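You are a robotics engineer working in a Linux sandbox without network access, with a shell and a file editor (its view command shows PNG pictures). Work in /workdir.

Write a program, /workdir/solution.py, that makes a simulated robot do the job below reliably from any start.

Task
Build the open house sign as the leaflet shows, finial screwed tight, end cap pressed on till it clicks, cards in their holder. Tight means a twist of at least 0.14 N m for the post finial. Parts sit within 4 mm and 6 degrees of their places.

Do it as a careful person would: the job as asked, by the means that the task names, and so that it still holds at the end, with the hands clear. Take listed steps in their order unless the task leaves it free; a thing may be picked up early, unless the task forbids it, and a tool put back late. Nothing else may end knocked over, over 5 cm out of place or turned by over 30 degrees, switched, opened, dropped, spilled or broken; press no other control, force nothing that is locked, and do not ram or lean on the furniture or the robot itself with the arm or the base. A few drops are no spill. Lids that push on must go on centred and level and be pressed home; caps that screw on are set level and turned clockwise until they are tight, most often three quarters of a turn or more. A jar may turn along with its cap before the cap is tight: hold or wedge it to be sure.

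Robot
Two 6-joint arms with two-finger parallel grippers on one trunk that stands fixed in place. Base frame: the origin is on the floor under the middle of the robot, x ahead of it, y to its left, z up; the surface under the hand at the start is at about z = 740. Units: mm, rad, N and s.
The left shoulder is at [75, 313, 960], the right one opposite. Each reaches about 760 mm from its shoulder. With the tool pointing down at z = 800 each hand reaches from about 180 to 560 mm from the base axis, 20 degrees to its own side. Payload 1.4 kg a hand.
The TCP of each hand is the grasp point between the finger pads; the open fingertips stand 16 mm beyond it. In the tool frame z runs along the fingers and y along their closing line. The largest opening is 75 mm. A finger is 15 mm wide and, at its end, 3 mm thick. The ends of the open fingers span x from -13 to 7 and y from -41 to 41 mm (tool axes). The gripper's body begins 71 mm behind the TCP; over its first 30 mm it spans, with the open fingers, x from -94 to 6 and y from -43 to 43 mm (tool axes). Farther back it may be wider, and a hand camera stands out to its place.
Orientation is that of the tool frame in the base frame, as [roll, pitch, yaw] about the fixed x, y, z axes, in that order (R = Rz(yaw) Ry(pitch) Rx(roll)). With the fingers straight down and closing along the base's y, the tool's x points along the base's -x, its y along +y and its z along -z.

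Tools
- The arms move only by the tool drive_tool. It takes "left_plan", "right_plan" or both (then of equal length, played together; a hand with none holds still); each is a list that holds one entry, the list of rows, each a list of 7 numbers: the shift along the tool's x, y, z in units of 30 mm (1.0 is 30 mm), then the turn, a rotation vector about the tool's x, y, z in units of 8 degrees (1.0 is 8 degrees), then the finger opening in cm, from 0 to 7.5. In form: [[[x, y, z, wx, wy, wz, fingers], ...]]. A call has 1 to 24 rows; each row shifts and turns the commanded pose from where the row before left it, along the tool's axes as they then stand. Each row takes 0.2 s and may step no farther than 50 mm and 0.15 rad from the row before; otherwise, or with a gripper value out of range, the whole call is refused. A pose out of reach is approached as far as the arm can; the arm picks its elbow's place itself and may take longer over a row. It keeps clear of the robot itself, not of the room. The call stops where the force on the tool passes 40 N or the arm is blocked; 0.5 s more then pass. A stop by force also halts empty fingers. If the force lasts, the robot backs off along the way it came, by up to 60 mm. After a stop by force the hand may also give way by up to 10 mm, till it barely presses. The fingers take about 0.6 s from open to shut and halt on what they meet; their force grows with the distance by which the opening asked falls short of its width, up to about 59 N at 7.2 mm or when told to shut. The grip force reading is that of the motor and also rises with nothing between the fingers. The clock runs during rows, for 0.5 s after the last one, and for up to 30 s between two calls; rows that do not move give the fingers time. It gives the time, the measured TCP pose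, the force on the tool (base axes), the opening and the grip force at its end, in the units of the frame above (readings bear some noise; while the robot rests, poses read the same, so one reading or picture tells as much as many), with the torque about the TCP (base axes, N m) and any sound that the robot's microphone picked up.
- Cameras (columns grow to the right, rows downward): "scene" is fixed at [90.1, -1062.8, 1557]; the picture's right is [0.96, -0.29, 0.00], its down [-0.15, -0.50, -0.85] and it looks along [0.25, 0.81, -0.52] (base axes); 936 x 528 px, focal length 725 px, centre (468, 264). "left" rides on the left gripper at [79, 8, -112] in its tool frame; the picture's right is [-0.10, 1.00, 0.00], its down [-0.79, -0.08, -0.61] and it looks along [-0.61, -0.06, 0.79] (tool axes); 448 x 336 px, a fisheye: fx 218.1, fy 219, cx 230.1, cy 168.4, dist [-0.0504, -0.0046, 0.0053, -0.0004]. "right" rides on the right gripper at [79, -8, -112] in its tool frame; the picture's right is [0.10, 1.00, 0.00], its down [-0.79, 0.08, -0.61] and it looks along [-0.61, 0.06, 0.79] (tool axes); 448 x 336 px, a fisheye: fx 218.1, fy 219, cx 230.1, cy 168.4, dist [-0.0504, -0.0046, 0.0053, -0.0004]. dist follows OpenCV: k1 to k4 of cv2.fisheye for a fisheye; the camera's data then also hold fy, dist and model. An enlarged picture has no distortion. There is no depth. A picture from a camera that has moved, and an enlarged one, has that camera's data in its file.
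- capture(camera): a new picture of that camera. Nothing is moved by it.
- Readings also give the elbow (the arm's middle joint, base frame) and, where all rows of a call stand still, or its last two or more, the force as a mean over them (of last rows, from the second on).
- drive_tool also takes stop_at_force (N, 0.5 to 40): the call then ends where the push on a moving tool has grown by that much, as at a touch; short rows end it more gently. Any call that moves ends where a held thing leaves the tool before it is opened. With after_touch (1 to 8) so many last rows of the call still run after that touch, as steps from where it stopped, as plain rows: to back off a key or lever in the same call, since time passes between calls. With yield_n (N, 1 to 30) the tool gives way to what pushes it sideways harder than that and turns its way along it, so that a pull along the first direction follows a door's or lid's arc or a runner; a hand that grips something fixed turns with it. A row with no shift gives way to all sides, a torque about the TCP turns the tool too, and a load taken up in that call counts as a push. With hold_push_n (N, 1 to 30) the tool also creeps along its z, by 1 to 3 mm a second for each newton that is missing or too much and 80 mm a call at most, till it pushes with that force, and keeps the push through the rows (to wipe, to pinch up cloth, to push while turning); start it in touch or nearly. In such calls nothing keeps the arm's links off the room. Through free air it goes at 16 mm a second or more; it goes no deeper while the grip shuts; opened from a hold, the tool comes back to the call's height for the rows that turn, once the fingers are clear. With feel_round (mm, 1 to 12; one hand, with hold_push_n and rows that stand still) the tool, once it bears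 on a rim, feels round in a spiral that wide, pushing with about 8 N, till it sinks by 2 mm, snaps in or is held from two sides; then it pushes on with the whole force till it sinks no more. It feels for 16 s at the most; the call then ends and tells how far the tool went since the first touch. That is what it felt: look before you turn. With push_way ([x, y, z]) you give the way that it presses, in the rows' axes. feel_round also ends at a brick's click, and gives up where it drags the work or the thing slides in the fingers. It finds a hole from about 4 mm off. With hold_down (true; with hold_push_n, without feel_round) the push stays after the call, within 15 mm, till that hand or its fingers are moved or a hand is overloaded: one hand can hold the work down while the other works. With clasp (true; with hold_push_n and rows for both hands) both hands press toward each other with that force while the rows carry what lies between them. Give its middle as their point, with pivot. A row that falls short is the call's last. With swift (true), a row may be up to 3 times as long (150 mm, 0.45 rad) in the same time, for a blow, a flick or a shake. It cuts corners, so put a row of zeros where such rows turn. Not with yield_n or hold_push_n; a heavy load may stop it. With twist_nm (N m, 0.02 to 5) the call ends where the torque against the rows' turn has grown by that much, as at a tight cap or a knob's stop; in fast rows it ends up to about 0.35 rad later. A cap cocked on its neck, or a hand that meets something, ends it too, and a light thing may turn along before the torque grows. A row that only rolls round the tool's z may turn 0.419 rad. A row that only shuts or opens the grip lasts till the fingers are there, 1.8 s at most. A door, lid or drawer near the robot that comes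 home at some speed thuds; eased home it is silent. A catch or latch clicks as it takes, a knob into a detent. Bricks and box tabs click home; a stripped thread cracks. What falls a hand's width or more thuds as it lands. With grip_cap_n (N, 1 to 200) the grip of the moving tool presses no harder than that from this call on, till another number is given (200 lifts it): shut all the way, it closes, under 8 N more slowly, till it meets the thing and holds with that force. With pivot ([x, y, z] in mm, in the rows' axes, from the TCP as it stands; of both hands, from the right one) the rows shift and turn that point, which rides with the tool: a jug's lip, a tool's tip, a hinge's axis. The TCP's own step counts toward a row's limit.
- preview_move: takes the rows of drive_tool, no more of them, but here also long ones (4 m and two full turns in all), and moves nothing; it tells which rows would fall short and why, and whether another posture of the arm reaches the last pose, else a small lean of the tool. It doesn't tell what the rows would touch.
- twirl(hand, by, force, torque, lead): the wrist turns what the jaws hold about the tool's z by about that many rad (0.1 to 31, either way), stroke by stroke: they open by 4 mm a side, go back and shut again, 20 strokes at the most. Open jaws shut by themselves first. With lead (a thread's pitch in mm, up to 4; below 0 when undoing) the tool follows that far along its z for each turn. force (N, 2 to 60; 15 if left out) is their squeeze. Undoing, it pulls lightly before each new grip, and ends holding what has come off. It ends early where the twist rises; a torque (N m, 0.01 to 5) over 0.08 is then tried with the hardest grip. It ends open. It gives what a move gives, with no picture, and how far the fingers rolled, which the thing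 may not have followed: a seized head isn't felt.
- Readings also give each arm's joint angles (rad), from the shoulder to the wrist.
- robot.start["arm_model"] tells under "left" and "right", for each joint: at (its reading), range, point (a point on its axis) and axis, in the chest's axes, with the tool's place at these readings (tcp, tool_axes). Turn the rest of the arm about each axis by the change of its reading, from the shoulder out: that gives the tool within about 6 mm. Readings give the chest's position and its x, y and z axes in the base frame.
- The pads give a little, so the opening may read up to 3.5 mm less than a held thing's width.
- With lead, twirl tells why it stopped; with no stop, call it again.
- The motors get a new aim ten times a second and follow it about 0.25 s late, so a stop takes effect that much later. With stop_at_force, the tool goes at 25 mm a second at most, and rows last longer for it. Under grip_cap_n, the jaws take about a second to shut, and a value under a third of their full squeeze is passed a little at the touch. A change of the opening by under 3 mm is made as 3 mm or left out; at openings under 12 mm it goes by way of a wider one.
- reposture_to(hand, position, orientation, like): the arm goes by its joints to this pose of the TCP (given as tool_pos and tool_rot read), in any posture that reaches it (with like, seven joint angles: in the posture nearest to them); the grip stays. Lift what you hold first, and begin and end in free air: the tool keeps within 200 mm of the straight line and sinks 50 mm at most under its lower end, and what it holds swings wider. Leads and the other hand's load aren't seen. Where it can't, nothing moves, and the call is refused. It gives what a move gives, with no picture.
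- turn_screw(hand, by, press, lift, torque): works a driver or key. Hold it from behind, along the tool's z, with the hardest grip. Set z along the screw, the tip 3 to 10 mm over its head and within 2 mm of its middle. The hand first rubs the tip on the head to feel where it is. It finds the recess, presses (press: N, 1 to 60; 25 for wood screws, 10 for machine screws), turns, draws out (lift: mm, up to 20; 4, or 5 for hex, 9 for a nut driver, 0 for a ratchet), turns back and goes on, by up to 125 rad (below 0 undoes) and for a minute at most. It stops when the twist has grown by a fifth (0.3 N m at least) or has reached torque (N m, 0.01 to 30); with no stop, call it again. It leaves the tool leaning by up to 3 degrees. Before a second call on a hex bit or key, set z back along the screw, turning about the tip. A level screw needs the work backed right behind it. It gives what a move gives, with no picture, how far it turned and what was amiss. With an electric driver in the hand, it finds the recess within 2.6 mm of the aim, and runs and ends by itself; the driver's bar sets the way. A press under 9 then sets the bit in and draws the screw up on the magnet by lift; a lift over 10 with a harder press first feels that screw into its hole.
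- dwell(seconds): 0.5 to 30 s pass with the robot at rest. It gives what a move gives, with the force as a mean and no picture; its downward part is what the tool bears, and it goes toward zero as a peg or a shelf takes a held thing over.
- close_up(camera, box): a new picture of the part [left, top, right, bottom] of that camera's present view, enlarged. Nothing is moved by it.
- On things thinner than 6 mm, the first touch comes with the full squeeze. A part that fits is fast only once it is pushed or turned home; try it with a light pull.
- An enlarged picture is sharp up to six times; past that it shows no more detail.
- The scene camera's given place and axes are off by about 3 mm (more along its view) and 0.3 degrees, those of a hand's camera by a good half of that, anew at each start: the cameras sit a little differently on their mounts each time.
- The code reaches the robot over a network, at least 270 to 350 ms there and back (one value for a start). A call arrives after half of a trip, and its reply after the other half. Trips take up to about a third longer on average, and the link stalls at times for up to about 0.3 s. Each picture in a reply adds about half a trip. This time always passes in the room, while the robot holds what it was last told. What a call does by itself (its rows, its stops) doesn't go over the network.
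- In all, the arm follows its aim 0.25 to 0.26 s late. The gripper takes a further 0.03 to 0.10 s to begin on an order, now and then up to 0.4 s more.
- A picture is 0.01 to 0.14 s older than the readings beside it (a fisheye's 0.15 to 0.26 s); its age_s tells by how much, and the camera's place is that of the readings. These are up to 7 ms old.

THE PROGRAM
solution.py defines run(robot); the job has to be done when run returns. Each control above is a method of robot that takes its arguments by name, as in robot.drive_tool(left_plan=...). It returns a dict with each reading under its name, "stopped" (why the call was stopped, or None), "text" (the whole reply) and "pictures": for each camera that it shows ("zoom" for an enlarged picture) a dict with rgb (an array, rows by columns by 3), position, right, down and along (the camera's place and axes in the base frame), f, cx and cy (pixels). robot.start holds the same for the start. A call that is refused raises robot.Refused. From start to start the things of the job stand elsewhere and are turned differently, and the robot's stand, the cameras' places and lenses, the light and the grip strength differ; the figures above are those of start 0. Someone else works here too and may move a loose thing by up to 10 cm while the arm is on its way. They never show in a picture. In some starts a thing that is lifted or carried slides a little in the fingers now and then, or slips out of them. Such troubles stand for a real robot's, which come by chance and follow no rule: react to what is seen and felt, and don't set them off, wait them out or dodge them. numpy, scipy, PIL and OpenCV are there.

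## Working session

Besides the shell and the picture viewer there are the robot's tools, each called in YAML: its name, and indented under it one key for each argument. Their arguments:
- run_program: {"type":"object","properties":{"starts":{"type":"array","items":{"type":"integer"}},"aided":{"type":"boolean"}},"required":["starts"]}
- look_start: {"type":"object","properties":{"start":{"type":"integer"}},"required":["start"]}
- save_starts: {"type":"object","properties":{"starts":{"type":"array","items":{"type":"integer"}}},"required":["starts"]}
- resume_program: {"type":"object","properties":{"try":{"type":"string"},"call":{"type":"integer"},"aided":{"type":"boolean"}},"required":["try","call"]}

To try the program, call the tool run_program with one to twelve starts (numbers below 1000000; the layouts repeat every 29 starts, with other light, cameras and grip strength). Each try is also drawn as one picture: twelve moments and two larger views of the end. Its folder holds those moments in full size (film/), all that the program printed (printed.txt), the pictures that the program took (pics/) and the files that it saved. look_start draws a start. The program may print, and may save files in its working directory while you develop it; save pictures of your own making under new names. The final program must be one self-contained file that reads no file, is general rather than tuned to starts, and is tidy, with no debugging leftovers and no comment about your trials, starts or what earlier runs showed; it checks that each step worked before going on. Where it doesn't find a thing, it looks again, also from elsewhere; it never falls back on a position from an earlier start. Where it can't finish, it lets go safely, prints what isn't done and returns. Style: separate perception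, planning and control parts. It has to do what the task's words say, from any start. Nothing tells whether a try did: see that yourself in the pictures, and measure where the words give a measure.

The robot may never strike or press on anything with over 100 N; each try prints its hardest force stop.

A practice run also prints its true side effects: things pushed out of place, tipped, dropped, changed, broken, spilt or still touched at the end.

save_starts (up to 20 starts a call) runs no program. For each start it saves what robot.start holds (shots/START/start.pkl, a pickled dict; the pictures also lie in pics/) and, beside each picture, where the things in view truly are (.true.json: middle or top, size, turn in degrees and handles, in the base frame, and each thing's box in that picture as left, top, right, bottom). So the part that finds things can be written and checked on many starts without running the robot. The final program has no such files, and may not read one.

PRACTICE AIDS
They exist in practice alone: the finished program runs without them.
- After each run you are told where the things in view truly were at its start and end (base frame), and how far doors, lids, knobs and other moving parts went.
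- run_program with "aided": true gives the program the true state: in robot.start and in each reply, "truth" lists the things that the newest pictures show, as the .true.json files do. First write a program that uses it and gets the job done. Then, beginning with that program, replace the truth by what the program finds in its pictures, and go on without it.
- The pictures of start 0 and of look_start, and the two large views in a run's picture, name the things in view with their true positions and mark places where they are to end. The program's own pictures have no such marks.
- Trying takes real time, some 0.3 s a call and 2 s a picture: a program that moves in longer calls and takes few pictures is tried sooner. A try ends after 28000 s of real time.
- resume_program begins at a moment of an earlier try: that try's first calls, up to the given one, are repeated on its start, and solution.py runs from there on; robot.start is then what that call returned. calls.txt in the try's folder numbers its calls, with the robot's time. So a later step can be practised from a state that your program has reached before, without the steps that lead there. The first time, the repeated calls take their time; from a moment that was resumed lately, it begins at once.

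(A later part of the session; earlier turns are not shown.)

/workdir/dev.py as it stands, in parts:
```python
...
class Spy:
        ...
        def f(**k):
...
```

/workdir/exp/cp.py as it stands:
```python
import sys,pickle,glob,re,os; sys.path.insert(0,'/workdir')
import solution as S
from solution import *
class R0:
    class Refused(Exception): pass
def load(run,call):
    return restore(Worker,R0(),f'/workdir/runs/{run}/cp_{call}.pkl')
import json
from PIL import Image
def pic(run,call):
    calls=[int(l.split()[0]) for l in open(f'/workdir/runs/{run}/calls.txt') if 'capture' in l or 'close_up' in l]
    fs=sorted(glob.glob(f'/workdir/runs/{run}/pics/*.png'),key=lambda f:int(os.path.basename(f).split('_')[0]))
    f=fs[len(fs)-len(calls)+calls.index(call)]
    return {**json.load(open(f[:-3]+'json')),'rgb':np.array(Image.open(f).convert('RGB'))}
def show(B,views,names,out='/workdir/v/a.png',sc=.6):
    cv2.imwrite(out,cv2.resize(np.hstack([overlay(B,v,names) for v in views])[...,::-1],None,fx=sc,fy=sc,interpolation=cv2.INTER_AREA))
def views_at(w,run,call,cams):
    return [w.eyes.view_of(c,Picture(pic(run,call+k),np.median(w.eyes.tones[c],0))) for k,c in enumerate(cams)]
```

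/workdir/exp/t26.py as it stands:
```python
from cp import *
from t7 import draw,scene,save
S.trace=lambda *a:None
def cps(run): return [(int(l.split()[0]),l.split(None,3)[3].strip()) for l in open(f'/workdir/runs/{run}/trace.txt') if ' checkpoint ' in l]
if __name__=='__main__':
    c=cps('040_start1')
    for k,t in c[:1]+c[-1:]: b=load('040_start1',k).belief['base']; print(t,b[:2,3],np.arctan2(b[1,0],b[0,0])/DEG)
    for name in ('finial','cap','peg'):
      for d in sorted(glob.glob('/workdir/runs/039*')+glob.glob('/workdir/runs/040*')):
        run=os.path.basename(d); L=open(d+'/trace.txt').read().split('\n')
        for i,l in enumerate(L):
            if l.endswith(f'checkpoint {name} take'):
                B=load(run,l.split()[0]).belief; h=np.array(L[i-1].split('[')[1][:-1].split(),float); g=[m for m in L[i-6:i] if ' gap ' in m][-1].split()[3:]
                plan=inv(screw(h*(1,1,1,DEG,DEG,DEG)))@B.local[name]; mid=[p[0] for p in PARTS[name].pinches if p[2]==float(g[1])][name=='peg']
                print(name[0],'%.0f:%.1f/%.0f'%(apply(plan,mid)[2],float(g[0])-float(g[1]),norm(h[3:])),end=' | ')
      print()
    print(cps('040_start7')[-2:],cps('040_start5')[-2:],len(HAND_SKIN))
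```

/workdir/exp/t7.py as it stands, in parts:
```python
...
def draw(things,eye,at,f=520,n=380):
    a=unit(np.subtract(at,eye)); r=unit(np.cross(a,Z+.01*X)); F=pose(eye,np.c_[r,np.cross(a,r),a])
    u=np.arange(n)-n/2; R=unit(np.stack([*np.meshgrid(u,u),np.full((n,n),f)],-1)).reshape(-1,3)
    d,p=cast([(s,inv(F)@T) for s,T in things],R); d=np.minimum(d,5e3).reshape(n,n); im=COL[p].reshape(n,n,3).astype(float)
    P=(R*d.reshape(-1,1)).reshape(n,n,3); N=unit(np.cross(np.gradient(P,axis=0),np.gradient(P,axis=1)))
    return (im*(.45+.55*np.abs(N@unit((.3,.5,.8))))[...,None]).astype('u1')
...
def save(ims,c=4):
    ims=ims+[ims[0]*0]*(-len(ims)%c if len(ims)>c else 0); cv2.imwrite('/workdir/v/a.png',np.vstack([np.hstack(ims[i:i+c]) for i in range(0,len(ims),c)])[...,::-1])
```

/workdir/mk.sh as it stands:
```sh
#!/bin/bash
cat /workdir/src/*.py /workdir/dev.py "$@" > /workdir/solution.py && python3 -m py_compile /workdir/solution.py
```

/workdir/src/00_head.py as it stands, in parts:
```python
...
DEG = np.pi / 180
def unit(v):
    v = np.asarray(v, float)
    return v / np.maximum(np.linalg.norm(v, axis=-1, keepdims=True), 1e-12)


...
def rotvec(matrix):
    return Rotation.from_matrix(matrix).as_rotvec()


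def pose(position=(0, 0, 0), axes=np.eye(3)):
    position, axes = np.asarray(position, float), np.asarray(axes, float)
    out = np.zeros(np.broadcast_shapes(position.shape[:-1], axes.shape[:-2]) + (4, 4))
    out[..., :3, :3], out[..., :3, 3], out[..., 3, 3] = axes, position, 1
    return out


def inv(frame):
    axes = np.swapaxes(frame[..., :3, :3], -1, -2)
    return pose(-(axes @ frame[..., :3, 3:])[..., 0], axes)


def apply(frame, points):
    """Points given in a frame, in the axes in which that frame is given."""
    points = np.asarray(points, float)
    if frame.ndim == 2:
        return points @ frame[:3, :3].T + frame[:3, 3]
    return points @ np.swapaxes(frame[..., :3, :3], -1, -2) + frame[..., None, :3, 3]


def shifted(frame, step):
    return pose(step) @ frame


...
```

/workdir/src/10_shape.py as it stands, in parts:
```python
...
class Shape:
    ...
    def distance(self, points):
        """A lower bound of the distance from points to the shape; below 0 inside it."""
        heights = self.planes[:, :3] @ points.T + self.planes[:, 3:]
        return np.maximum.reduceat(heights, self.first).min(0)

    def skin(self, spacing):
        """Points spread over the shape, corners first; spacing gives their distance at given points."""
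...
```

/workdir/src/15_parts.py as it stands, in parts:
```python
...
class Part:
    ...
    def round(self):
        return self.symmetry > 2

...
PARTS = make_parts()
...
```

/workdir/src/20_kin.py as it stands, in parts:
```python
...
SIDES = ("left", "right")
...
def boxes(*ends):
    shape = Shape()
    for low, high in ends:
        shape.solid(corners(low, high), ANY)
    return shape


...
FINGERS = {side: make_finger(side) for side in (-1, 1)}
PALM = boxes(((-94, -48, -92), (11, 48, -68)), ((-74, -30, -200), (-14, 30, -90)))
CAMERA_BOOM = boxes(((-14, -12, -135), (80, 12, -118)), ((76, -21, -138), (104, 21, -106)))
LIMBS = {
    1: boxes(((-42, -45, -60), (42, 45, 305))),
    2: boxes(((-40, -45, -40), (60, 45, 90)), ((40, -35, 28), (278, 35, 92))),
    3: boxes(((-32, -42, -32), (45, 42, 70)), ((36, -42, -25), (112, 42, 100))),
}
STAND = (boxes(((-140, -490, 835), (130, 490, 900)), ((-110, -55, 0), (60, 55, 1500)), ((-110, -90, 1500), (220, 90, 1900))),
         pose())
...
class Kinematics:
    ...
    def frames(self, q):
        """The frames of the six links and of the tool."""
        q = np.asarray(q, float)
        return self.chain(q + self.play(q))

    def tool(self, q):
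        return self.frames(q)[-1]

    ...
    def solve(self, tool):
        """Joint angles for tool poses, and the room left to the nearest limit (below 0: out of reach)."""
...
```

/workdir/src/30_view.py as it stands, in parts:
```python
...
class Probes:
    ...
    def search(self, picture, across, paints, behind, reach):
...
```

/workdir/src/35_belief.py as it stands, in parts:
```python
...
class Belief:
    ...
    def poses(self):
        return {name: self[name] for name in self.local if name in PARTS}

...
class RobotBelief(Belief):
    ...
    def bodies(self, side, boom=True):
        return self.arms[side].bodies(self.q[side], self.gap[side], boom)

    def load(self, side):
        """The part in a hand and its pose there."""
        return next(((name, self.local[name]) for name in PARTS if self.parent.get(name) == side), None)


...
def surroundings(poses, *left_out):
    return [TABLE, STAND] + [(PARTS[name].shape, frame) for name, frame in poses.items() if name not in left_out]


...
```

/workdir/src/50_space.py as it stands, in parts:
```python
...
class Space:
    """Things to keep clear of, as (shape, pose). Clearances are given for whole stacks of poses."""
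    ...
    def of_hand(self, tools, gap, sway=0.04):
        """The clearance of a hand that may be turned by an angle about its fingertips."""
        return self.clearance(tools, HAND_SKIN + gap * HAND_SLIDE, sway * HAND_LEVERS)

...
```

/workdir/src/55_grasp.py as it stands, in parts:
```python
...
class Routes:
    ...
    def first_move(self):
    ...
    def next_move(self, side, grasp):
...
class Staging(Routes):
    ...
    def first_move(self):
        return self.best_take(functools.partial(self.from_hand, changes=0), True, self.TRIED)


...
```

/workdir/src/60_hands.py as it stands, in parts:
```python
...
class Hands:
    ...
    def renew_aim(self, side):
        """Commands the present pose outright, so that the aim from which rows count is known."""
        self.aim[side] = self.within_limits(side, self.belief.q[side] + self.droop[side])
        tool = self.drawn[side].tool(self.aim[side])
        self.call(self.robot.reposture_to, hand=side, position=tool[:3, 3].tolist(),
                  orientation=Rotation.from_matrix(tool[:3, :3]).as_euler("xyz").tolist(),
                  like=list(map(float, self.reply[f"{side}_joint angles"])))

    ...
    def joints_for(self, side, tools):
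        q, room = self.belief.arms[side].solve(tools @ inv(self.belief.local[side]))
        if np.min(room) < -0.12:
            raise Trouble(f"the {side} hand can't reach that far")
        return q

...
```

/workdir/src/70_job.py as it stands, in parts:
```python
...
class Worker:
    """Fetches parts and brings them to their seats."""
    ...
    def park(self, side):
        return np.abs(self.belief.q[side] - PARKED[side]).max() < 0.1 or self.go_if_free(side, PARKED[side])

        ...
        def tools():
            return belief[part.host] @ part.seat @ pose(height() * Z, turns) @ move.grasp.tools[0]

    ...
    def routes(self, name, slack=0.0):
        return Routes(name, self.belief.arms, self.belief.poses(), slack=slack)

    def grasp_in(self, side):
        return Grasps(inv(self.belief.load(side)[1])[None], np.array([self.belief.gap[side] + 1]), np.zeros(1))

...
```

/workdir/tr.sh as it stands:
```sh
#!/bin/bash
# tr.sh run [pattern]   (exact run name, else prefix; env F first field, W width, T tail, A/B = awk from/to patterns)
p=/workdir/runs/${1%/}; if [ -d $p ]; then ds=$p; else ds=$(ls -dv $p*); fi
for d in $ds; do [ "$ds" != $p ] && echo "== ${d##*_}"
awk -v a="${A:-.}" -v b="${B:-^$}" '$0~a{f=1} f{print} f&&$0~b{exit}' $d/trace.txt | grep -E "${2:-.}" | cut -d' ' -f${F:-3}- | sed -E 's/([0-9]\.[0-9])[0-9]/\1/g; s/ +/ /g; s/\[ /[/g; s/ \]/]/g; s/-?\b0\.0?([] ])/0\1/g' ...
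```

```bash
cd /workdir && cat > exp/t27.py <<'E'
from t26 import *
print(cps('040_start1')[-5:])
out={}
w=load('040_start7',745); m=w.routes('finial').first_move(); T=m.part@m.grasp.tools[0]
q=w.hands.joints_for('left',T@pose(np.outer((-40,-12,0),Z))); print(q, T[:3,3]); out['left']=q
fr=w.belief.arms['left'].frames(q[1])
for n,s,F in [(k,s,fr[k]) for k,s in LIMBS.items()]+[('palm',PALM,fr[-1]),('boom',CAMERA_BOOM,fr[-1])]:
    print(n,STAND[0].distance(apply(F,s.skin(lambda p:10))).min())
print([f[:3,3] for f in fr], w.belief.q['right'])
pickle.dump(out,open('/workdir/exp/q27.pkl','wb'))
E
cd exp && python3 t27.py; cd ..; A='MOVE holder' H=70 F=1 W=190 ./tr.sh 040_start1 'MOVE|LAG|TROUBLE|checkp'
```

```text
[(700, 'finial take'), (704, 'finial lined up'), (734, 'finial place'), (903, 'finial installed'), (1014, 'holder take')]
[[-0.71  0.3   0.69  0.54  0.33 -1.12]
 [-0.68  0.38  0.71  0.43  0.33 -1.09]
 [-0.66  0.42  0.72  0.38  0.33 -1.07]] [290.83 129.57 760.64]
1 -11.75897301885152
2 93.83656671279954
3 86.48733003910735
palm 93.174460856515
boom 20.465398063228662
[array([ 43.57, 301.06, 959.65]), array([ 59.21, 288.6 , 959.87]), array([ 132.99,  226.68, 1205.67]), array([ 264.37,  124.45, 1016.16]), array([272.68, 118.77, 942.85]), array([272.68, 118.77, 942.85]), array([287.08, 126.76, 771.62])] [-0.34 -0.36 -0.1   1.35 -0.01  0.  ]
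903 1882s MOVE holder take right 6.3 
904 1884s LAG [-0.9 2.1 -8.0 0 0.3 1.0] [-0.8 1. -0.4 1.2 0.2 0.7] [-3.8, 4.0, 0.6]
904 1884s LAG [-0.9 2.1 -8.0 0 0.3 1.0] [-0.8 1. -0.4 1.2 0.2 0.7] [-3.8, 4.0, 0.6]
912 1889s LAG [-0.5 1.2 -9.6 -0.8 0.9 0.2] [-0.8 1.0 -0.3 1.0 0.2 0.8] [-0.4, -5.8, 13.1]
913 1890s LAG [-0.8 0.6 -10.9 -1.2 1.1 0.1] [-0.8 1.0 -0.3 1.0 0.2 0.7] [-4.5, -0.7, 13.6]
914 1891s TROUBLE the right hand met something
935 1916s MOVE holder take right 6.1 
937 1921s LAG [-2.3 5.2 -6.8 1.2 1.1 -0.6] [-0.8 1.0 -0.4 1.2 0.2 0.7] [-3.5, 3.8, 0]
937 1921s LAG [-2.3 5.2 -6.8 1.2 1.1 -0.6] [-0.8 1.0 -0.4 1.2 0.2 0.7] [-3.5, 3.8, 0]
942 1924s LAG [0.3 2.4 -6.7 0.3 0.2 0] [-0.8 1.0 -0.3 1.1 0.2 0.7] [-0.6, -1.0, 3.5]
945 1926s LAG [-1.3 1.3 -11.2 -0.2 0.9 0.1] [-0.8 1.0 -0.3 1.0 0.2 0.7] [-1.2, -3.9, 10.1]
946 1927s TROUBLE the right hand met something
965 1946s MOVE holder take right 6.2 
967 1950s LAG [-3.0 8.1 -7.5 1.9 0.9 -0.7] [-0.8 1.0 -0.5 1.2 0.2 0.7] [-4.0, 4.2, 0.6]
977 1957s LAG [-1.2 1.5 -8.7 -0.5 0.9 0] [-0.8 1.0 -0.3 1.1 0.2 0.7] [-1.2, -3.7, 10.2]
978 1957s LAG [-1.8 1.0 -10.1 -0.9 1.1 0] [-0.8 1.0 -0.3 1.1 0.2 0.7] [-4.2, -1.0, 12.0]
979 1958s LAG [-1.8 0.7 -11.1 -1.2 1.2 0] [-0.8 1.0 -0.3 1.1 0.2 0.7] [-2.3, -3.1, 13.5]
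980 1959s TROUBLE the right hand met something
998 1977s MOVE holder take right 6.2 
1008 1988s LAG [0.2 0 -8.6 -0.8 0 -0.4] [-0.8 1.0 -0.4 1.1 0.2 0.7] [-1.4, -2.9, 10.4]
1009 1989s LAG [-0.6 -2.4 -9.0 -1.2 0.6 0] [-0.8 1.0 -0.4 1.1 0.2 0.7] [-1.2, -4.8, 12.0]
1010 1990s LAG [-1.2 -2.9 -10.1 -1.4 0.8 0.1] [-0.8 1.0 -0.4 1.1 0.2 0.7] [-2.9, -0.7, 10.8]
1014 1996s checkpoint holder take
1014 1996s MOVE holder place right 2.0 
1015 2004s LAG [-19.2 4.4 -7.6 -0.6 5.3 0.7] [0.1 0.5 0.3 0.4 0.3 1.7] [-1.2, -8.0, 5.6]
1017 2010s LAG [-18.9 3.7 -8.9 -0.6 5. 0.6] [0.1 0.5 0.3 0.5 0.3 1.7] [0.7, -6.5, 4.2]
1018 2012s TROUBLE the right hand met something
1019 2016s LAG [-20.7 2.8 -8.7 -0.5 4.8 0.9] [0.1 0.5 0.3 0.5 0.3 1.7] [-2.3, -7.0, 4.3]
1021 2020s LAG [-20.7 3.6 -7.9 -0.5 4.9 1.0] [0.1 0.5 0.3 0.5 0.3 1.7] [-0.7, -5.6, 5.1]
1029 2034s MOVE holder place right 1.5 
1030 2037s LAG [-23.1 3.1 -8.3 -0.7 5.0 1.7] [0.1 0.6 0.2 0.5 0.3 1.6] [-2.2, -5.2, 4.8]
1032 2041s LAG [-22.6 3.2 -8.4 -0.7 5.2 1.6] [0.1 0.6 0.2 0.5 0.3 1.6] [2.2, -4.4, 2.8]
1033 2044s TROUBLE the right hand met something
1034 2047s LAG [-8.9 0.2 -3.8 -0.3 3. -0.1] [0.1 0.5 0.3 0.5 0.3 1.6] [3.3, -0.6, 0.1]
1034 2047s LAG [-8.9 0.2 -3.8 -0.3 3. -0.1] [0.1 0.5 0.3 0.5 0.3 1.6] [3.3, -0.6, 0.1]
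1051 2084s MOVE holder place right 2.2 
1052 2088s LAG [-19.0 2.7 -9.3 -1.3 3.7 1.7] [0.2 0.6 0.1 0.6 0.3 1.6] [-1.1, -5.4, 6.8]
1054 2093s LAG [-19.9 2.8 -9.8 -1.3 4.1 1.6] [0.2 0.6 0.1 0.6 0.3 1.6] [2.3, -5.1, 5.0]
1055 2095s TROUBLE the right hand met something
1057 2101s LAG [-20.3 3.2 -9.1 -1.0 4.5 1.3] [0.2 0.6 0.1 0.6 0.3 1.6] [1.7, -5.6, 3.9]
1059 2106s LAG [-20.7 3.1 -8.6 -0.9 4.3 1.2] [0.2 0.6 0.1 0.6 0.3 1.6] [1.1, -5.2, 6.6]
1066 2120s MOVE holder place right 1.5 
1067 2123s LAG [-23.4 3.2 -10.8 -1.2 5.3 0.9] [0.2 0.6 0.1 0.6 0.3 1.6] [-0.1, -8.5, 6.3]
1069 2128s LAG [-24.3 3.1 -11.5 -1.3 5.5 1.0] [0.2 0.6 0.2 0.6 0.3 1.6] [0.6, -7.6, 6.8]
1070 2131s TROUBLE the right hand met something
```

```bash
cd /workdir && cat > exp/t28.py <<'E'
from t26 import *
w=load('040_start1',1014); B=w.belief
m=w.routes('holder').next_move('right',w.grasp_in('right'))
T=shifted(m.part,(PARTS['holder'].travel+15)*Z)@inv(B.local['holder'])
q=w.hands.joints_for('right',T); print(q,T[:3,3],B['base'][:3,3],B['panel'][:3,3])
fr=B.arms['right'].frames(q)
for n,s,F in [(k,s,fr[k]) for k,s in LIMBS.items()]+[('palm',PALM,fr[-1]),('boom',CAMERA_BOOM,fr[-1])]:
    P=apply(F,s.skin(lambda p:6)); print(n,{k:round(PARTS[k].shape.distance(apply(inv(B[k]),P)).min()) for k in ('post','arm','panel','rider','peg','finial')})
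B.q['right']=q
bod=surroundings(B.poses(),'holder')+B.arms['right'].bodies(q,3)+[(PARTS['holder'].shape,T@B.local['holder'])]
c=T[:3,3]+60*Z
save([draw(bod,c+d,c) for d in ((0,-500,50),(0,500,50),(500,100,200))])
E
cd exp && python3 t28.py; cd ..; A='checkpoint holder take' H=40 F=1 W=150 ./tr.sh 040_start1 | grep -v LAG;  ./tr.sh 040_start1 'fit.*base' | tail -50 | head -24
```

```text
[0.18 0.59 0.33 0.58 0.38 1.72] [ 417.1  -135.57  807.35] [ 466.42 -176.6   740.  ] [ 492.96 -190.18  801.36]
1 {'post': 212, 'arm': 227, 'panel': 224, 'rider': 222, 'peg': 262, 'finial': 239}
2 {'post': 87, 'arm': 61, 'panel': 58, 'rider': 51, 'peg': 123, 'finial': 92}
3 {'post': 71, 'arm': -1, 'panel': 0, 'rider': -2, 'peg': 100, 'finial': 70}
palm {'post': 43, 'arm': 17, 'panel': 14, 'rider': 23, 'peg': 78, 'finial': 57}
boom {'post': 37, 'arm': 43, 'panel': 40, 'rider': 48, 'peg': 44, 'finial': 36}
1014 1996s checkpoint holder take
1014 1996s MOVE holder place right 2.0 
1018 2012s TROUBLE the right hand met something
1025 2027s fit#308 base+++++++ n375 f67 w58 moved 13.6mm 4.1deg
1025 2027s fit#309 base+++++++ n16 f69 w49 moved 0.0mm 0.0deg
1025 2027s fit#310 base+++++++ n241 f68 w51 moved 0.1mm 0.1deg
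1025 2027s fit#311 holder n57 f69 w51 moved 0.3mm 0.5deg
1026 2029s fit#312 rack n93 f82 w49 moved 0.2mm 0.3deg
1027 2031s fit#313 leaflet n322 f53 w23 moved 0.1mm 0.0deg
1029 2033s fit#314 cards n250 f67 w44 moved 0.0mm 0.1deg
1029 2034s UNSURE 0 []
1029 2034s MOVE holder place right 1.5 
1033 2044s TROUBLE the right hand met something
1038 2053s fit#315 base+++++++ n475 f66 w52 moved 9.5mm 2.2deg
1038 2053s fit#316 arm n89 f64 w45 moved 0.1mm 0.5deg
1038 2053s fit#317 panel n154 f61 w46 moved 0.4mm 0.5deg
1038 2054s fit#318 rider n12 f7 w12 moved 0.4mm 0.2deg
1038 2054s SIGN {'arm': '0.7/2.2', 'panel': '-0.1/1.5', 'rider': '-0.3/1.4'} true po+1.5 ar+0.6 pa-1.5 ri-1.5z928
1042 2065s fit#319 base+++++++ n874 f65 w46 moved 1.6mm 0.3deg
1042 2065s fit#320 rider n77 f76 w50 moved 0.3mm 0.1deg
1042 2065s SIGN {'rider': '-0.6/1.0'} true po+1.5 ar+0.6 pa-1.5 ri-1.5z928
1047 2078s fit#321 base+++++++ n374 f70 w53 moved 1.4mm 0.1deg
1047 2078s fit#322 base+++++++ n21 f57 w47 moved 0.3mm 0.0deg
1047 2078s fit#323 base+++++++ n244 f71 w52 moved 0.0mm 0.0deg
1047 2078s fit#324 holder n73 f68 w44 moved 0.1mm 0.3deg
1048 2080s fit#325 rack n92 f82 w54 moved 0.4mm 0.3deg
1049 2081s fit#326 leaflet n331 f53 w25 moved 0.1mm 0.0deg
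1051 2084s fit#327 cards n280 f69 w47 moved 0.0mm 0.0deg
1051 2084s UNSURE 0 []
1051 2084s MOVE holder place right 2.2 
fit#169 base++++ n951 f53 w54 moved 2.3mm 0.4deg
fit#171 base++++ n926 f53 w55 moved 1.4mm 0.2deg
fit#173 base++++ n883 f55 w53 moved 1.1mm 0.2deg
fit#175 base++++ n323 f53 w50 moved 2.0mm 0.2deg
fit#176 base++++ n304 f50 w50 moved 1.4mm 0.2deg
fit#177 base++++ n658 f62 w53 moved 1.6mm 0.4deg
fit#179 base+++++ n800 f62 w52 moved 2.8mm 0.1deg
fit#181 base+++++ n1231 f54 w52 moved 2.3mm 0.6deg
fit#184 base+++++ n481 f67 w55 moved 3.1mm 0.4deg
fit#185 base+++++ n436 f68 w53 moved 2.0mm 0.3deg
fit#186 base++++ n791 f69 w55 moved 1.8mm 0.3deg
fit#188 base++++ n762 f70 w54 moved 1.9mm 0.4deg
fit#190 base++++ n531 f66 w55 moved 1.3mm 0.2deg
fit#192 base+++++ n1507 f67 w62 moved 0.2mm 0.1deg
fit#194 base+++++ n153 f45 w26 moved 3.0mm 0.2deg
fit#196 base+++++ n71 f42 w39 moved 2.0mm 0.2deg
fit#198 base+++++ n268 f64 w31 moved 2.2mm 0.2deg
fit#202 base+++++ n625 f65 w56 moved 1.5mm 0.3deg
fit#204 base+++++ n812 f67 w62 moved 1.8mm 0.3deg
fit#206 base+++++ n790 f67 w55 moved 1.5mm 0.2deg
fit#208 base+++++ n793 f69 w59 moved 3.1mm 0.6deg
fit#210 base+++++ n832 f68 w55 moved 1.5mm 0.1deg
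fit#212 base+++++ n809 f68 w57 moved 2.4mm 0.4deg
fit#214 base+++++ n815 f68 w65 moved 1.3mm 0.2deg
```

View /workdir/v/a.png

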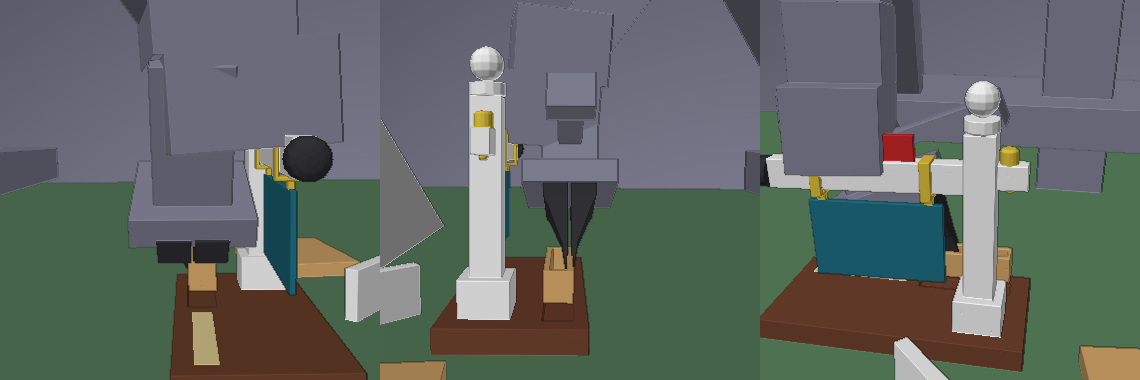

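```bash
cd /workdir && cat > exp/r2.py <<'E'
def run(robot):
    w=Worker(robot); H=w.hands
    for h in SIDES: H.renew_aim(h)
    for h in SIDES: w.park(h)
    q=pickle.load(open('/workdir/exp/q27.pkl','rb'))['left']
    def preview(side,tools):
        tools=np.vstack([H.drawn[side].tool(H.aim[side])[None],tools]); st=inv(tools[:-1])@tools[1:]
        rows=np.c_[st[:,:3,3]/30,rotvec(st[:,:3,:3])/(8*DEG),np.full(len(st),4.6)]
        return robot.preview_move(**{side+'_plan':[rows.tolist()]})
    K=H.drawn['left']; T=K.tool(q[2])
    r=preview('left',np.vstack([shifted(T,150*Z+40*X)[None],T@pose(np.outer(np.arange(-40,12,4),Z))]))
    print(r['text']); print(list(r))
E
./mk.sh exp/r2.py
```

```text
(no output)
```

run_program:
  starts: [7]
  aided: true

```text
start 7: the program ran to its end; ended at 7 s after 5 calls; force stops 0; side effects: none; picture: runs/041_start7/film.png
truly, at the start (base frame, mm): sign post middle [290.0, 144.0, 754.0], turned -91.0 degrees; sign arm middle [358.0, -130.0, 754.0], turned -82.0 degrees; brass locking peg middle [296.0, 321.0, 760.0], turned 55.0 degrees; hanging sign panel middle [468.0, 267.0, 806.0], turned -97.0 degrees; rider strip middle [429.0, 298.0, 764.0], turned -97.0 degrees; card holder middle [496.0, -323.0, 754.0], turned 78.0 degrees; sales card pack middle [658.0, 108.0, 765.0], turned 18.0 degrees; arm end cap middle [596.0, -40.0, 749.0], turned 20.0 degrees; post finial middle [609.0, -171.0, 755.0], turned 164.0 degrees; sign parts rack middle [426.0, 272.0, 749.0], turned -97.0 degrees; sign base middle [470.0, 25.0, 768.0], turned -90.0 degrees
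truly, at the end (base frame, mm): sign post middle [290.0, 144.0, 754.0], turned -91.0 degrees; sign arm middle [358.0, -130.0, 754.0], turned -82.0 degrees; brass locking peg middle [296.0, 321.0, 760.0], turned 55.0 degrees; hanging sign panel middle [468.0, 267.0, 806.0], turned -97.0 degrees; rider strip middle [429.0, 298.0, 764.0], turned -97.0 degrees; card holder middle [496.0, -323.0, 754.0], turned 78.0 degrees; sales card pack middle [658.0, 108.0, 765.0], turned 18.0 degrees; arm end cap middle [596.0, -40.0, 749.0], turned 20.0 degrees; post finial middle [609.0, -171.0, 755.0], turned 164.0 degrees
left hand would fall short: row 10, 11, 12, 13, 14 (row 10: the arm would meet the robot's body; short by 5.0 mm and 0.0 rad; another posture of the arm reaches the last pose)
['stopped', 'text', 'left hand would fall short', 'truth', 'pictures']
```

```bash
cd /workdir && cat > exp/r2.py <<'E'
def run(robot):
    w=Worker(robot); H=w.hands; t0=time.time()
    for h in SIDES: H.renew_aim(h)
    for h in SIDES: w.park(h)
    def preview(side,tools):
        tools=np.vstack([H.drawn[side].tool(H.aim[side])[None],tools]); st=inv(tools[:-1])@tools[1:]
        rows=np.c_[st[:,:3,3]/30,rotvec(st[:,:3,:3])/(8*DEG),np.full(len(st),4.6)]
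        return robot.preview_move(**{side+'_plan':[rows.tolist()]})['text']
    rnd=np.random.default_rng(int(abs(robot.start['left_tool_pos'][0]*10))); out=[]; sp=Space([STAND])
    while time.time()-t0<200:
        h=SIDES[len(out)%2]; K=H.drawn[h]
        q=rnd.uniform(K.low+.1,K.high-.1,(400,6)); q[:,0]=rnd.uniform(-1.5,1.5,400); T=K.tool(q); P=T[:,:3,3]
        ok=(P[:,2]>755)&(P[:,2]<1050)&(P[:,0]>180)&(P[:,0]<450)&(T[:,2,2]<.1)&(P[:,1]*(1 if h=='left' else -1)>-150)
        T=T[ok]; T=T[sp.of_hand(T,46,0)>24]
        for t in T:
            d=unit(rnd.normal(size=3)*(.5,.5,.5)-X); tools=shifted(t,np.outer(np.r_[-30,np.arange(-12,80,4)],d))
            qq,room=K.solve(tools)
            if room.min()>.03 and sp.of_hand(tools[-1:],46,0)[0]<-5 and sp.of_hand(tools[:1],46,0)[0]>24:
                try: out.append((h,tools,qq,preview(h,tools)))
                except robot.Refused as e: out.append((h,tools,qq,'REFUSED '+str(e)))
                break
    pickle.dump((out,robot.start['arm_model'],robot.start['chest position']),open('prev.pkl','wb')); print(len(out)); print(*[o[3] for o in out[:6]],sep='\n')
E
./mk.sh exp/r2.py
```

```text
(no output)
```

run_program:
  starts: [7,1]
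  aided: true

```text
start 7: the program ran to its end; ended at 224 s after 604 calls; force stops 0; side effects: none; picture: runs/042_start7/film.png
truly, at the start (base frame, mm): sign post middle [290.0, 144.0, 754.0], turned -91.0 degrees; sign arm middle [358.0, -130.0, 754.0], turned -82.0 degrees; brass locking peg middle [296.0, 321.0, 760.0], turned 55.0 degrees; hanging sign panel middle [468.0, 267.0, 806.0], turned -97.0 degrees; rider strip middle [429.0, 298.0, 764.0], turned -97.0 degrees; card holder middle [496.0, -323.0, 754.0], turned 78.0 degrees; sales card pack middle [658.0, 108.0, 765.0], turned 18.0 degrees; arm end cap middle [596.0, -40.0, 749.0], turned 20.0 degrees; post finial middle [609.0, -171.0, 755.0], turned 164.0 degrees; sign parts rack middle [426.0, 272.0, 749.0], turned -97.0 degrees; sign base middle [470.0, 25.0, 768.0], turned -90.0 degrees
truly, at the end (base frame, mm): sign post middle [290.0, 144.0, 754.0], turned -91.0 degrees; sign arm middle [358.0, -130.0, 754.0], turned -82.0 degrees; brass locking peg middle [296.0, 321.0, 760.0], turned 55.0 degrees; hanging sign panel middle [468.0, 267.0, 806.0], turned -97.0 degrees; rider strip middle [429.0, 298.0, 764.0], turned -97.0 degrees; card holder middle [496.0, -323.0, 754.0], turned 78.0 degrees; sales card pack middle [658.0, 108.0, 765.0], turned 18.0 degrees; arm end cap middle [596.0, -40.0, 749.0], turned 20.0 degrees; post finial middle [609.0, -171.0, 755.0], turned 164.0 degrees
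600
left hand would fall short: row 2, 3, 4, 5, 6, 7, 8, 9, 10, 11, 12, 13, 14, 15, 16, 17, 18, 19, 20, 21, 22, 23, 24 (row 2: the arm would meet the robot's body; short by 7.0 mm and 0.0 rad; no clear posture reaches the last pose from here)
every row is in reach
left hand would fall short: row 1, 2, 3, 4, 5, 6, 7, 8, 9, 10, 11, 12, 13, 14, 15, 16, 17, 18, 19, 20, 21, 22, 23, 24 (row 1: joint 6 at its end (1 is at the shoulder); short by 186.0 mm and 1.187 rad; no clear posture reaches the last pose from here)
right hand would fall short: row 15, 16, 17, 18, 19, 20, 21, 22, 23, 24 (row 15: the arm would meet the robot's body; short by 6.0 mm and 0.0 rad; no clear posture reaches the last pose from here)
left hand would fall short: row 10, 11, 12, 13, 14, 15, 16, 17, 18, 19, 20, 21, 22, 23, 24 (row 10: the arm would meet the robot's body; short by 7.0 mm and 0.0 rad; no clear posture reaches the last pose from here)
right hand would fall short: row 18, 19, 20, 21, 22, 23, 24 (row 18: the arm would meet the robot's body; short by 5.0 mm and 0.0 rad; no clear posture reaches the last pose from here; it does with the tool turned by [-0.244, -0.017, -0.105] rad about the base axes)

start 1: the program ran to its end; ended at 218 s after 615 calls; force stops 0; side effects: none; picture: runs/042_start1/film.png
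truly, at the start (base frame, mm): sign post middle [395.0, 77.0, 754.0], turned -85.0 degrees; sign arm middle [326.0, -295.0, 754.0], turned -92.0 degrees; brass locking peg middle [332.0, -122.0, 760.0], turned 149.0 degrees; hanging sign panel middle [607.0, 99.0, 806.0], turned -83.0 degrees; rider strip middle [562.0, 120.0, 764.0], turned -83.0 degrees; card holder middle [390.0, -526.0, 754.0], turned 82.0 degrees; sales card pack middle [607.0, -115.0, 765.0], turned 46.0 degrees; arm end cap middle [449.0, -359.0, 749.0], turned 95.0 degrees; post finial middle [558.0, -358.0, 755.0], turned 155.0 degrees; sign base middle [470.0, -175.0, 768.0], turned -90.0 degrees; sign parts rack middle [565.0, 94.0, 749.0], turned -83.0 degrees
truly, at the end (base frame, mm): sign post middle [395.0, 77.0, 754.0], turned -85.0 degrees; sign arm middle [326.0, -295.0, 754.0], turned -92.0 degrees; brass locking peg middle [332.0, -122.0, 760.0], turned 149.0 degrees; hanging sign panel middle [607.0, 99.0, 806.0], turned -83.0 degrees; rider strip middle [562.0, 120.0, 764.0], turned -83.0 degrees; card holder middle [390.0, -526.0, 754.0], turned 82.0 degrees; sales card pack middle [607.0, -115.0, 765.0], turned 46.0 degrees; arm end cap middle [449.0, -359.0, 749.0], turned 95.0 degrees; post finial middle [558.0, -358.0, 755.0], turned 155.0 degrees
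611
every row is in reach
every row is in reach
left hand would fall short: row 7, 8, 9, 10, 11, 12, 13, 14, 15, 16, 17, 18, 19, 20, 21, 22, 23, 24 (row 7: the arm would meet the robot's body; short by 4.0 mm and 0.0 rad; no clear posture reaches the last pose from here)
right hand would fall short: row 1, 2, 3, 4, 5, 6, 7, 8, 9, 10, 11, 12, 13, 14, 15, 16, 17, 18, 19, 20, 21, 22, 23, 24 (row 1: joint 6 at its end (1 is at the shoulder); short by 136.0 mm and 1.204 rad; no clear posture reaches the last pose from here; it does with the tool turned by [0.175, 0.436, -0.227] rad about the base axes)
left hand would fall short: row 5, 6, 7, 8, 9, 10, 11, 12, 13, 14, 15, 16, 17, 18, 19, 20, 21, 22, 23, 24 (row 5: the arm would meet the robot's body; short by 4.0 mm and 0.0 rad; no clear posture reaches the last pose from here)
right hand would fall short: row 1, 13, 14, 15, 16, 17, 18, 19, 20, 21, 22, 23, 24 (row 1: joint 4 at its end (1 is at the shoulder); short by 190.0 mm and 2.129 rad; no clear posture reaches the last pose from here)
```

```bash
cd /workdir && cat > exp/t29.py <<'E'
from t26 import *
D=[];FREE=[]
for r in ('042_start7','042_start1'):
    out,am,ch=pickle.load(open(f'/workdir/runs/{r}/prev.pkl','rb'))
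    for h,T,q,t in out:
        m=re.search(r"\(row (\d+): the arm would meet the robot's body; short by ([\d.]+) mm and ([\d.]+)",t)
        if m and int(m[1])>1 and float(m[2])<18 and float(m[3])<.01:
            d=unit(T[-1,:3,3]-T[0,:3,3]); D.append(shifted(T[int(m[1])-1],-float(m[2])*d))
        elif 'every row' in t: FREE+=list(T[1::3])
D=np.array(D);FREE=np.array(FREE);print(len(D),len(FREE))
bx=lambda lo,hi:boxes((lo,hi))
P={'palm':bx((-94,-48,-92),(11,48,-68)),'motor':bx((-74,-30,-200),(-14,30,-90)),'boom':bx((-14,-12,-135),(80,12,-118)),'cam':bx((76,-21,-138),(104,21,-106))}
sk={k:s.skin(lambda p:5) for k,s in P.items()}; sk['fing']=np.vstack([FINGERS[s].skin(lambda p:5)+23*s*Y for s in (-1,1)])
def cl(T):
    return np.array([STAND[0].distance(apply(T,s).reshape(-1,3)).reshape(len(T),-1).min(1) for s in sk.values()]).T
if __name__=='__main__':
  C=cl(D)
  for i,k in enumerate(sk):
    c=C[C.argmin(1)==i,i]
    if len(c): print(k,len(c),np.percentile(c,(0,10,50,75,90,97,100)))
  print('free',np.percentile(cl(FREE).min(1),(0,5,20)))
  for j in np.argsort(-C.min(1))[:25]:
    k=list(sk)[C[j].argmin()]; W=apply(D[j],sk[k]); a=STAND[0].distance(W).argmin(); near=np.clip(W[a],(-140,-490,835),(130,490,900))
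    print(k,round(C[j].min()),W[a].round(),apply(inv(D[j]),near).round())
E
cd exp && python3 t29.py
```

```text
748 2736
palm 86 [-22.2    2.72  29.48  41.39  45.43  48.37  57.69]
motor 134 [-20.9   -6.98  18.21  26.21  34.46  41.24  71.57]
boom 3 [-9.88 -1.29 33.06 35.73 37.33 38.08 38.4 ]
cam 246 [-32.29 -15.69  15.23  23.17  30.81  39.13  57.97]
fing 279 [-25.03  -3.2   35.21  45.45  48.25  49.25  57.66]
free [-50.29 -20.61  -7.78]
motor 72 [ 202. -119.  864.] [ -76.  -40. -271.]
motor 66 [196.  15. 847.] [ -90.   60. -257.]
cam 58 [124. 271. 958.] [138. -66. -93.]
palm 58 [188. 280. 922.] [ 57.  85. -49.]
fing 58 [ 188. -436.  956.] [ 74. -56.  43.]
fing 56 [ 184. -197.  956.] [-21. 123. -47.]
motor 54 [184. -83. 854.] [ -87.  -43. -250.]
palm 53 [183. 337. 951.] [ -53.  120. -104.]
fing 51 [ 181. -372.  861.] [49. 48. 27.]
fing 50 [ 180. -364.  828.] [ 10.  98. -49.]
fing 50 [180. 216. 789.] [ 33. 102. -65.]
fing 50 [180. -93. 791.] [-14.  90.   6.]
fing 49 [179. 143. 850.] [-102.   98.  -74.]
fing 49 [ 179. -381.  818.] [ 10. -98. -68.]
fing 49 [177. 264. 786.] [-47. 115. -48.]
fing 49 [179. 127. 830.] [23. 69. 27.]
fing 49 [ 179. -276.  798.] [-11.  86.   5.]
fing 49 [179. 235. 820.] [ 16. -76.  16.]
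fing 49 [178. -51. 786.] [24. 91.  8.]
cam 49 [128. 343. 949.] [133.  60. -98.]
fing 49 [179. 269. 791.] [-28.  99. -63.]
fing 49 [179. 362. 846.] [ 12.  98. -73.]
fing 49 [179. 176. 788.] [ -66. -115.  -58.]
fing 49 [ 179. -273.  808.] [  8. -81.  13.]
palm 49 [179. 367. 858.] [ 23. -95. -65.]
```

```bash
cd /workdir && cat > exp/t30.py <<'E'
from t29 import *
sk['tcp']=np.zeros((1,3)); sk['wrist']=np.array([[-44,0,-166.]]); sk['c']=np.array([[79,0,-112.]])
ims=[]
for k,s in sk.items():
    im=np.full((380,380,3),255,'u1')
    for T,c in ((FREE,(0,160,0)),(D,(220,0,0))):
        W=apply(T,s[::max(1,len(s)//60)]).reshape(-1,3); W=W[np.abs(W[:,1])<470]
        u=((W[:,0]-30)*1.3).astype(int); v=((1040-W[:,2])*1.3).astype(int); ok=(u>0)&(u<379)&(v>0)&(v<379); im[v[ok],u[ok]]=c
        if len(s)==1: im[v[ok]+1,u[ok]]=c; im[v[ok],u[ok]+1]=c
    cv2.rectangle(im,(0,int(140*1.3)),(130,int(205*1.3)),(0,0,255)); cv2.putText(im,k,(5,370),0,.7,(0,0,0)); ims.append(im)
save(ims)
E
cd exp && python3 t30.py
```

```text
748 2736
```

View /workdir/v/a.png

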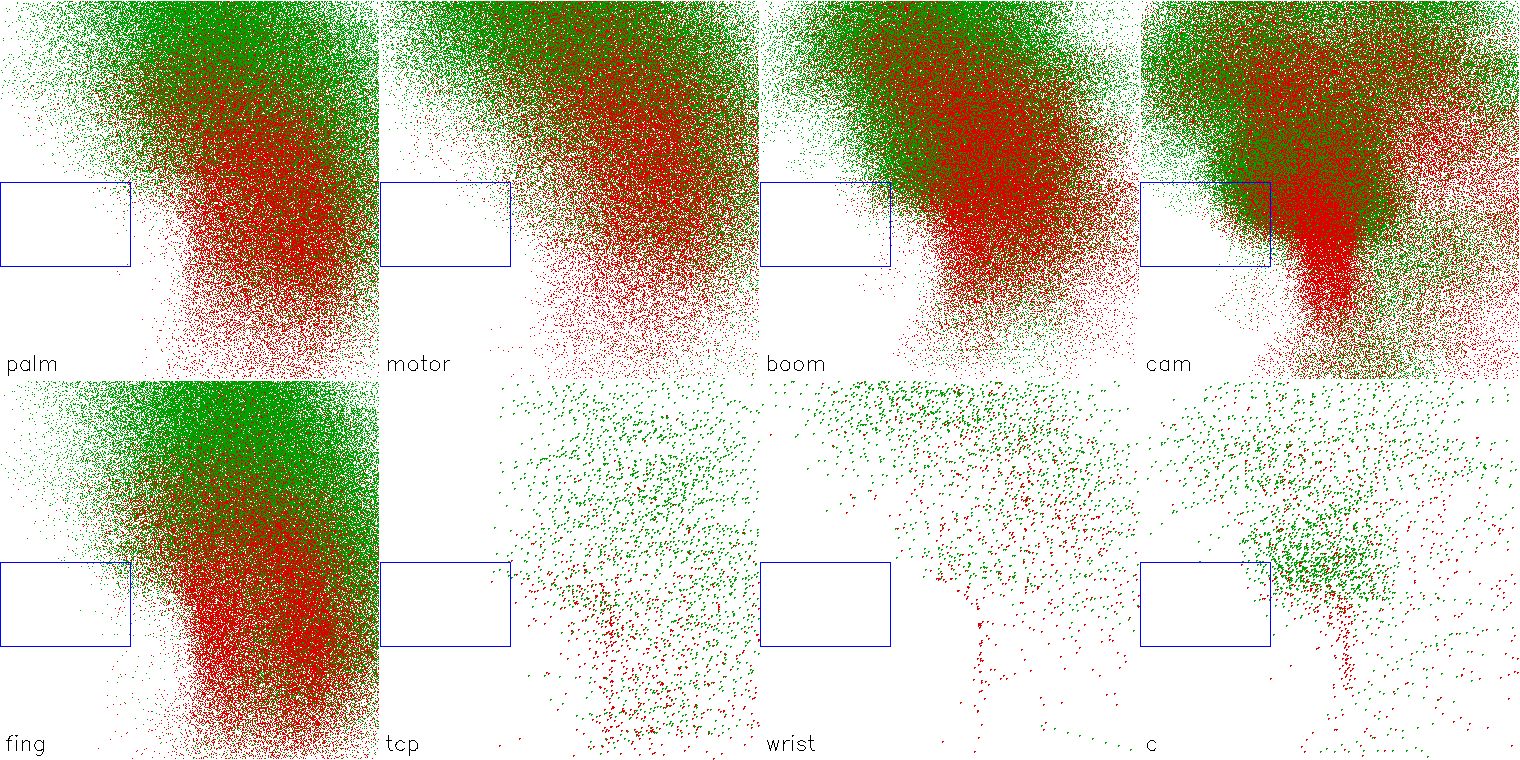

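```bash
cd /workdir && cat > exp/t30.py <<'E'
from t29 import *
sel=(np.abs(D[:,1,3])<400)&(D[:,0,3]>235)
print(sel.sum())
for X0,Z0 in ((160,845),(165,855),(170,860),(175,865)):
    sp=Space([(boxes(((-140,-490,0),(X0,490,Z0))),pose())]); c=sp.of_hand(D[sel],46); f=sp.of_hand(FREE[(np.abs(FREE[:,1,3])<400)&(FREE[:,0,3]>235)],46)
    print(X0,Z0,np.percentile(c,(1,10,50,75,90,97,99)),np.percentile(f,(1,5,20)))
W=apply(D,[[79,0,-112.]])[:,0]; k=(W[:,2]<850)&(W[:,0]<192); print(np.sort(W[k,1]).round()[[0,1,2,3,-4,-3,-2,-1]])
W=apply(FREE,[[79,0,-112.]])[:,0]; k=(W[:,2]<860)&(W[:,0]<180); print(W[k].round()[:12])
print(D[sel][c>3][:,:3,3].round(),c[c>3])
E
cd exp && python3 t30.py; cd ..; grep -n "STAND\b" src/*.py
```

```text
748 2736
293
160 845 [-34.26 -15.47   1.6   10.28  17.16  25.    25.  ] [-7.02  5.14 18.95]
165 855 [-39.02 -22.18  -4.66   2.95   9.2   25.    25.  ] [-14.53  -3.66  10.71]
170 860 [-43.73 -27.18  -9.66  -2.05   4.2   25.    25.  ] [-19.08  -8.66   5.71]
175 865 [-48.14 -31.79 -14.66  -7.05  -0.8   20.88  25.  ] [-22.93 -13.54   0.71]
[-459. -453. -427. -405.  397.  401.  412.  543.]
[[ 174. -436.  757.]
 [ 175. -445.  851.]
 [ 165. -450.  855.]
 [ 155. -455.  859.]
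 [  62.  568.  857.]
 [  52.  569.  850.]
 [  42.  569.  844.]
 [  32.  569.  837.]
 [  22.  569.  830.]
 [ 174. -388.  783.]
 [ 179.  514.  854.]
 [ 174.  516.  843.]]
[[ 267.  283.  908.]
 [ 275. -324.  924.]
 [ 240. -310.  915.]
 [ 260. -360.  975.]
 [ 250.  211. 1012.]
 [ 243. -174.  906.]
 [ 279. -277.  907.]
 [ 269.  311.  896.]
 [ 259.  336.  889.]
 [ 281.  161.  933.]
 [ 242. -264.  948.]
 [ 262. -344.  888.]
 [ 235.  286.  890.]
 [ 324.  380.  784.]
 [ 399.   27.  776.]
 [ 406.  -69.  819.]
 [ 294.   71.  893.]
 [ 269.  310.  890.]
 [ 251.  381.  912.]
 [ 245.  254.  859.]
 [ 240. -322.  975.]
 [ 258.  387. 1010.]] [12.94 25.   20.71 25.   25.   25.   23.62 11.08 10.33  5.51 25.   12.16 11.64  8.27 12.15 17.35  8.07 11.62 21.42 25.   12.16 25.  ]
src/20_kin.py:40:STAND = (boxes(((-140, -490, 835), (130, 490, 900)), ((-110, -55, 0), (60, 55, 1500)), ((-110, -90, 1500), (220, 90, 1900))),
src/35_belief.py:184:    return [TABLE, STAND] + [(PARTS[name].shape, frame) for name, frame in poses.items() if name not in left_out]
```

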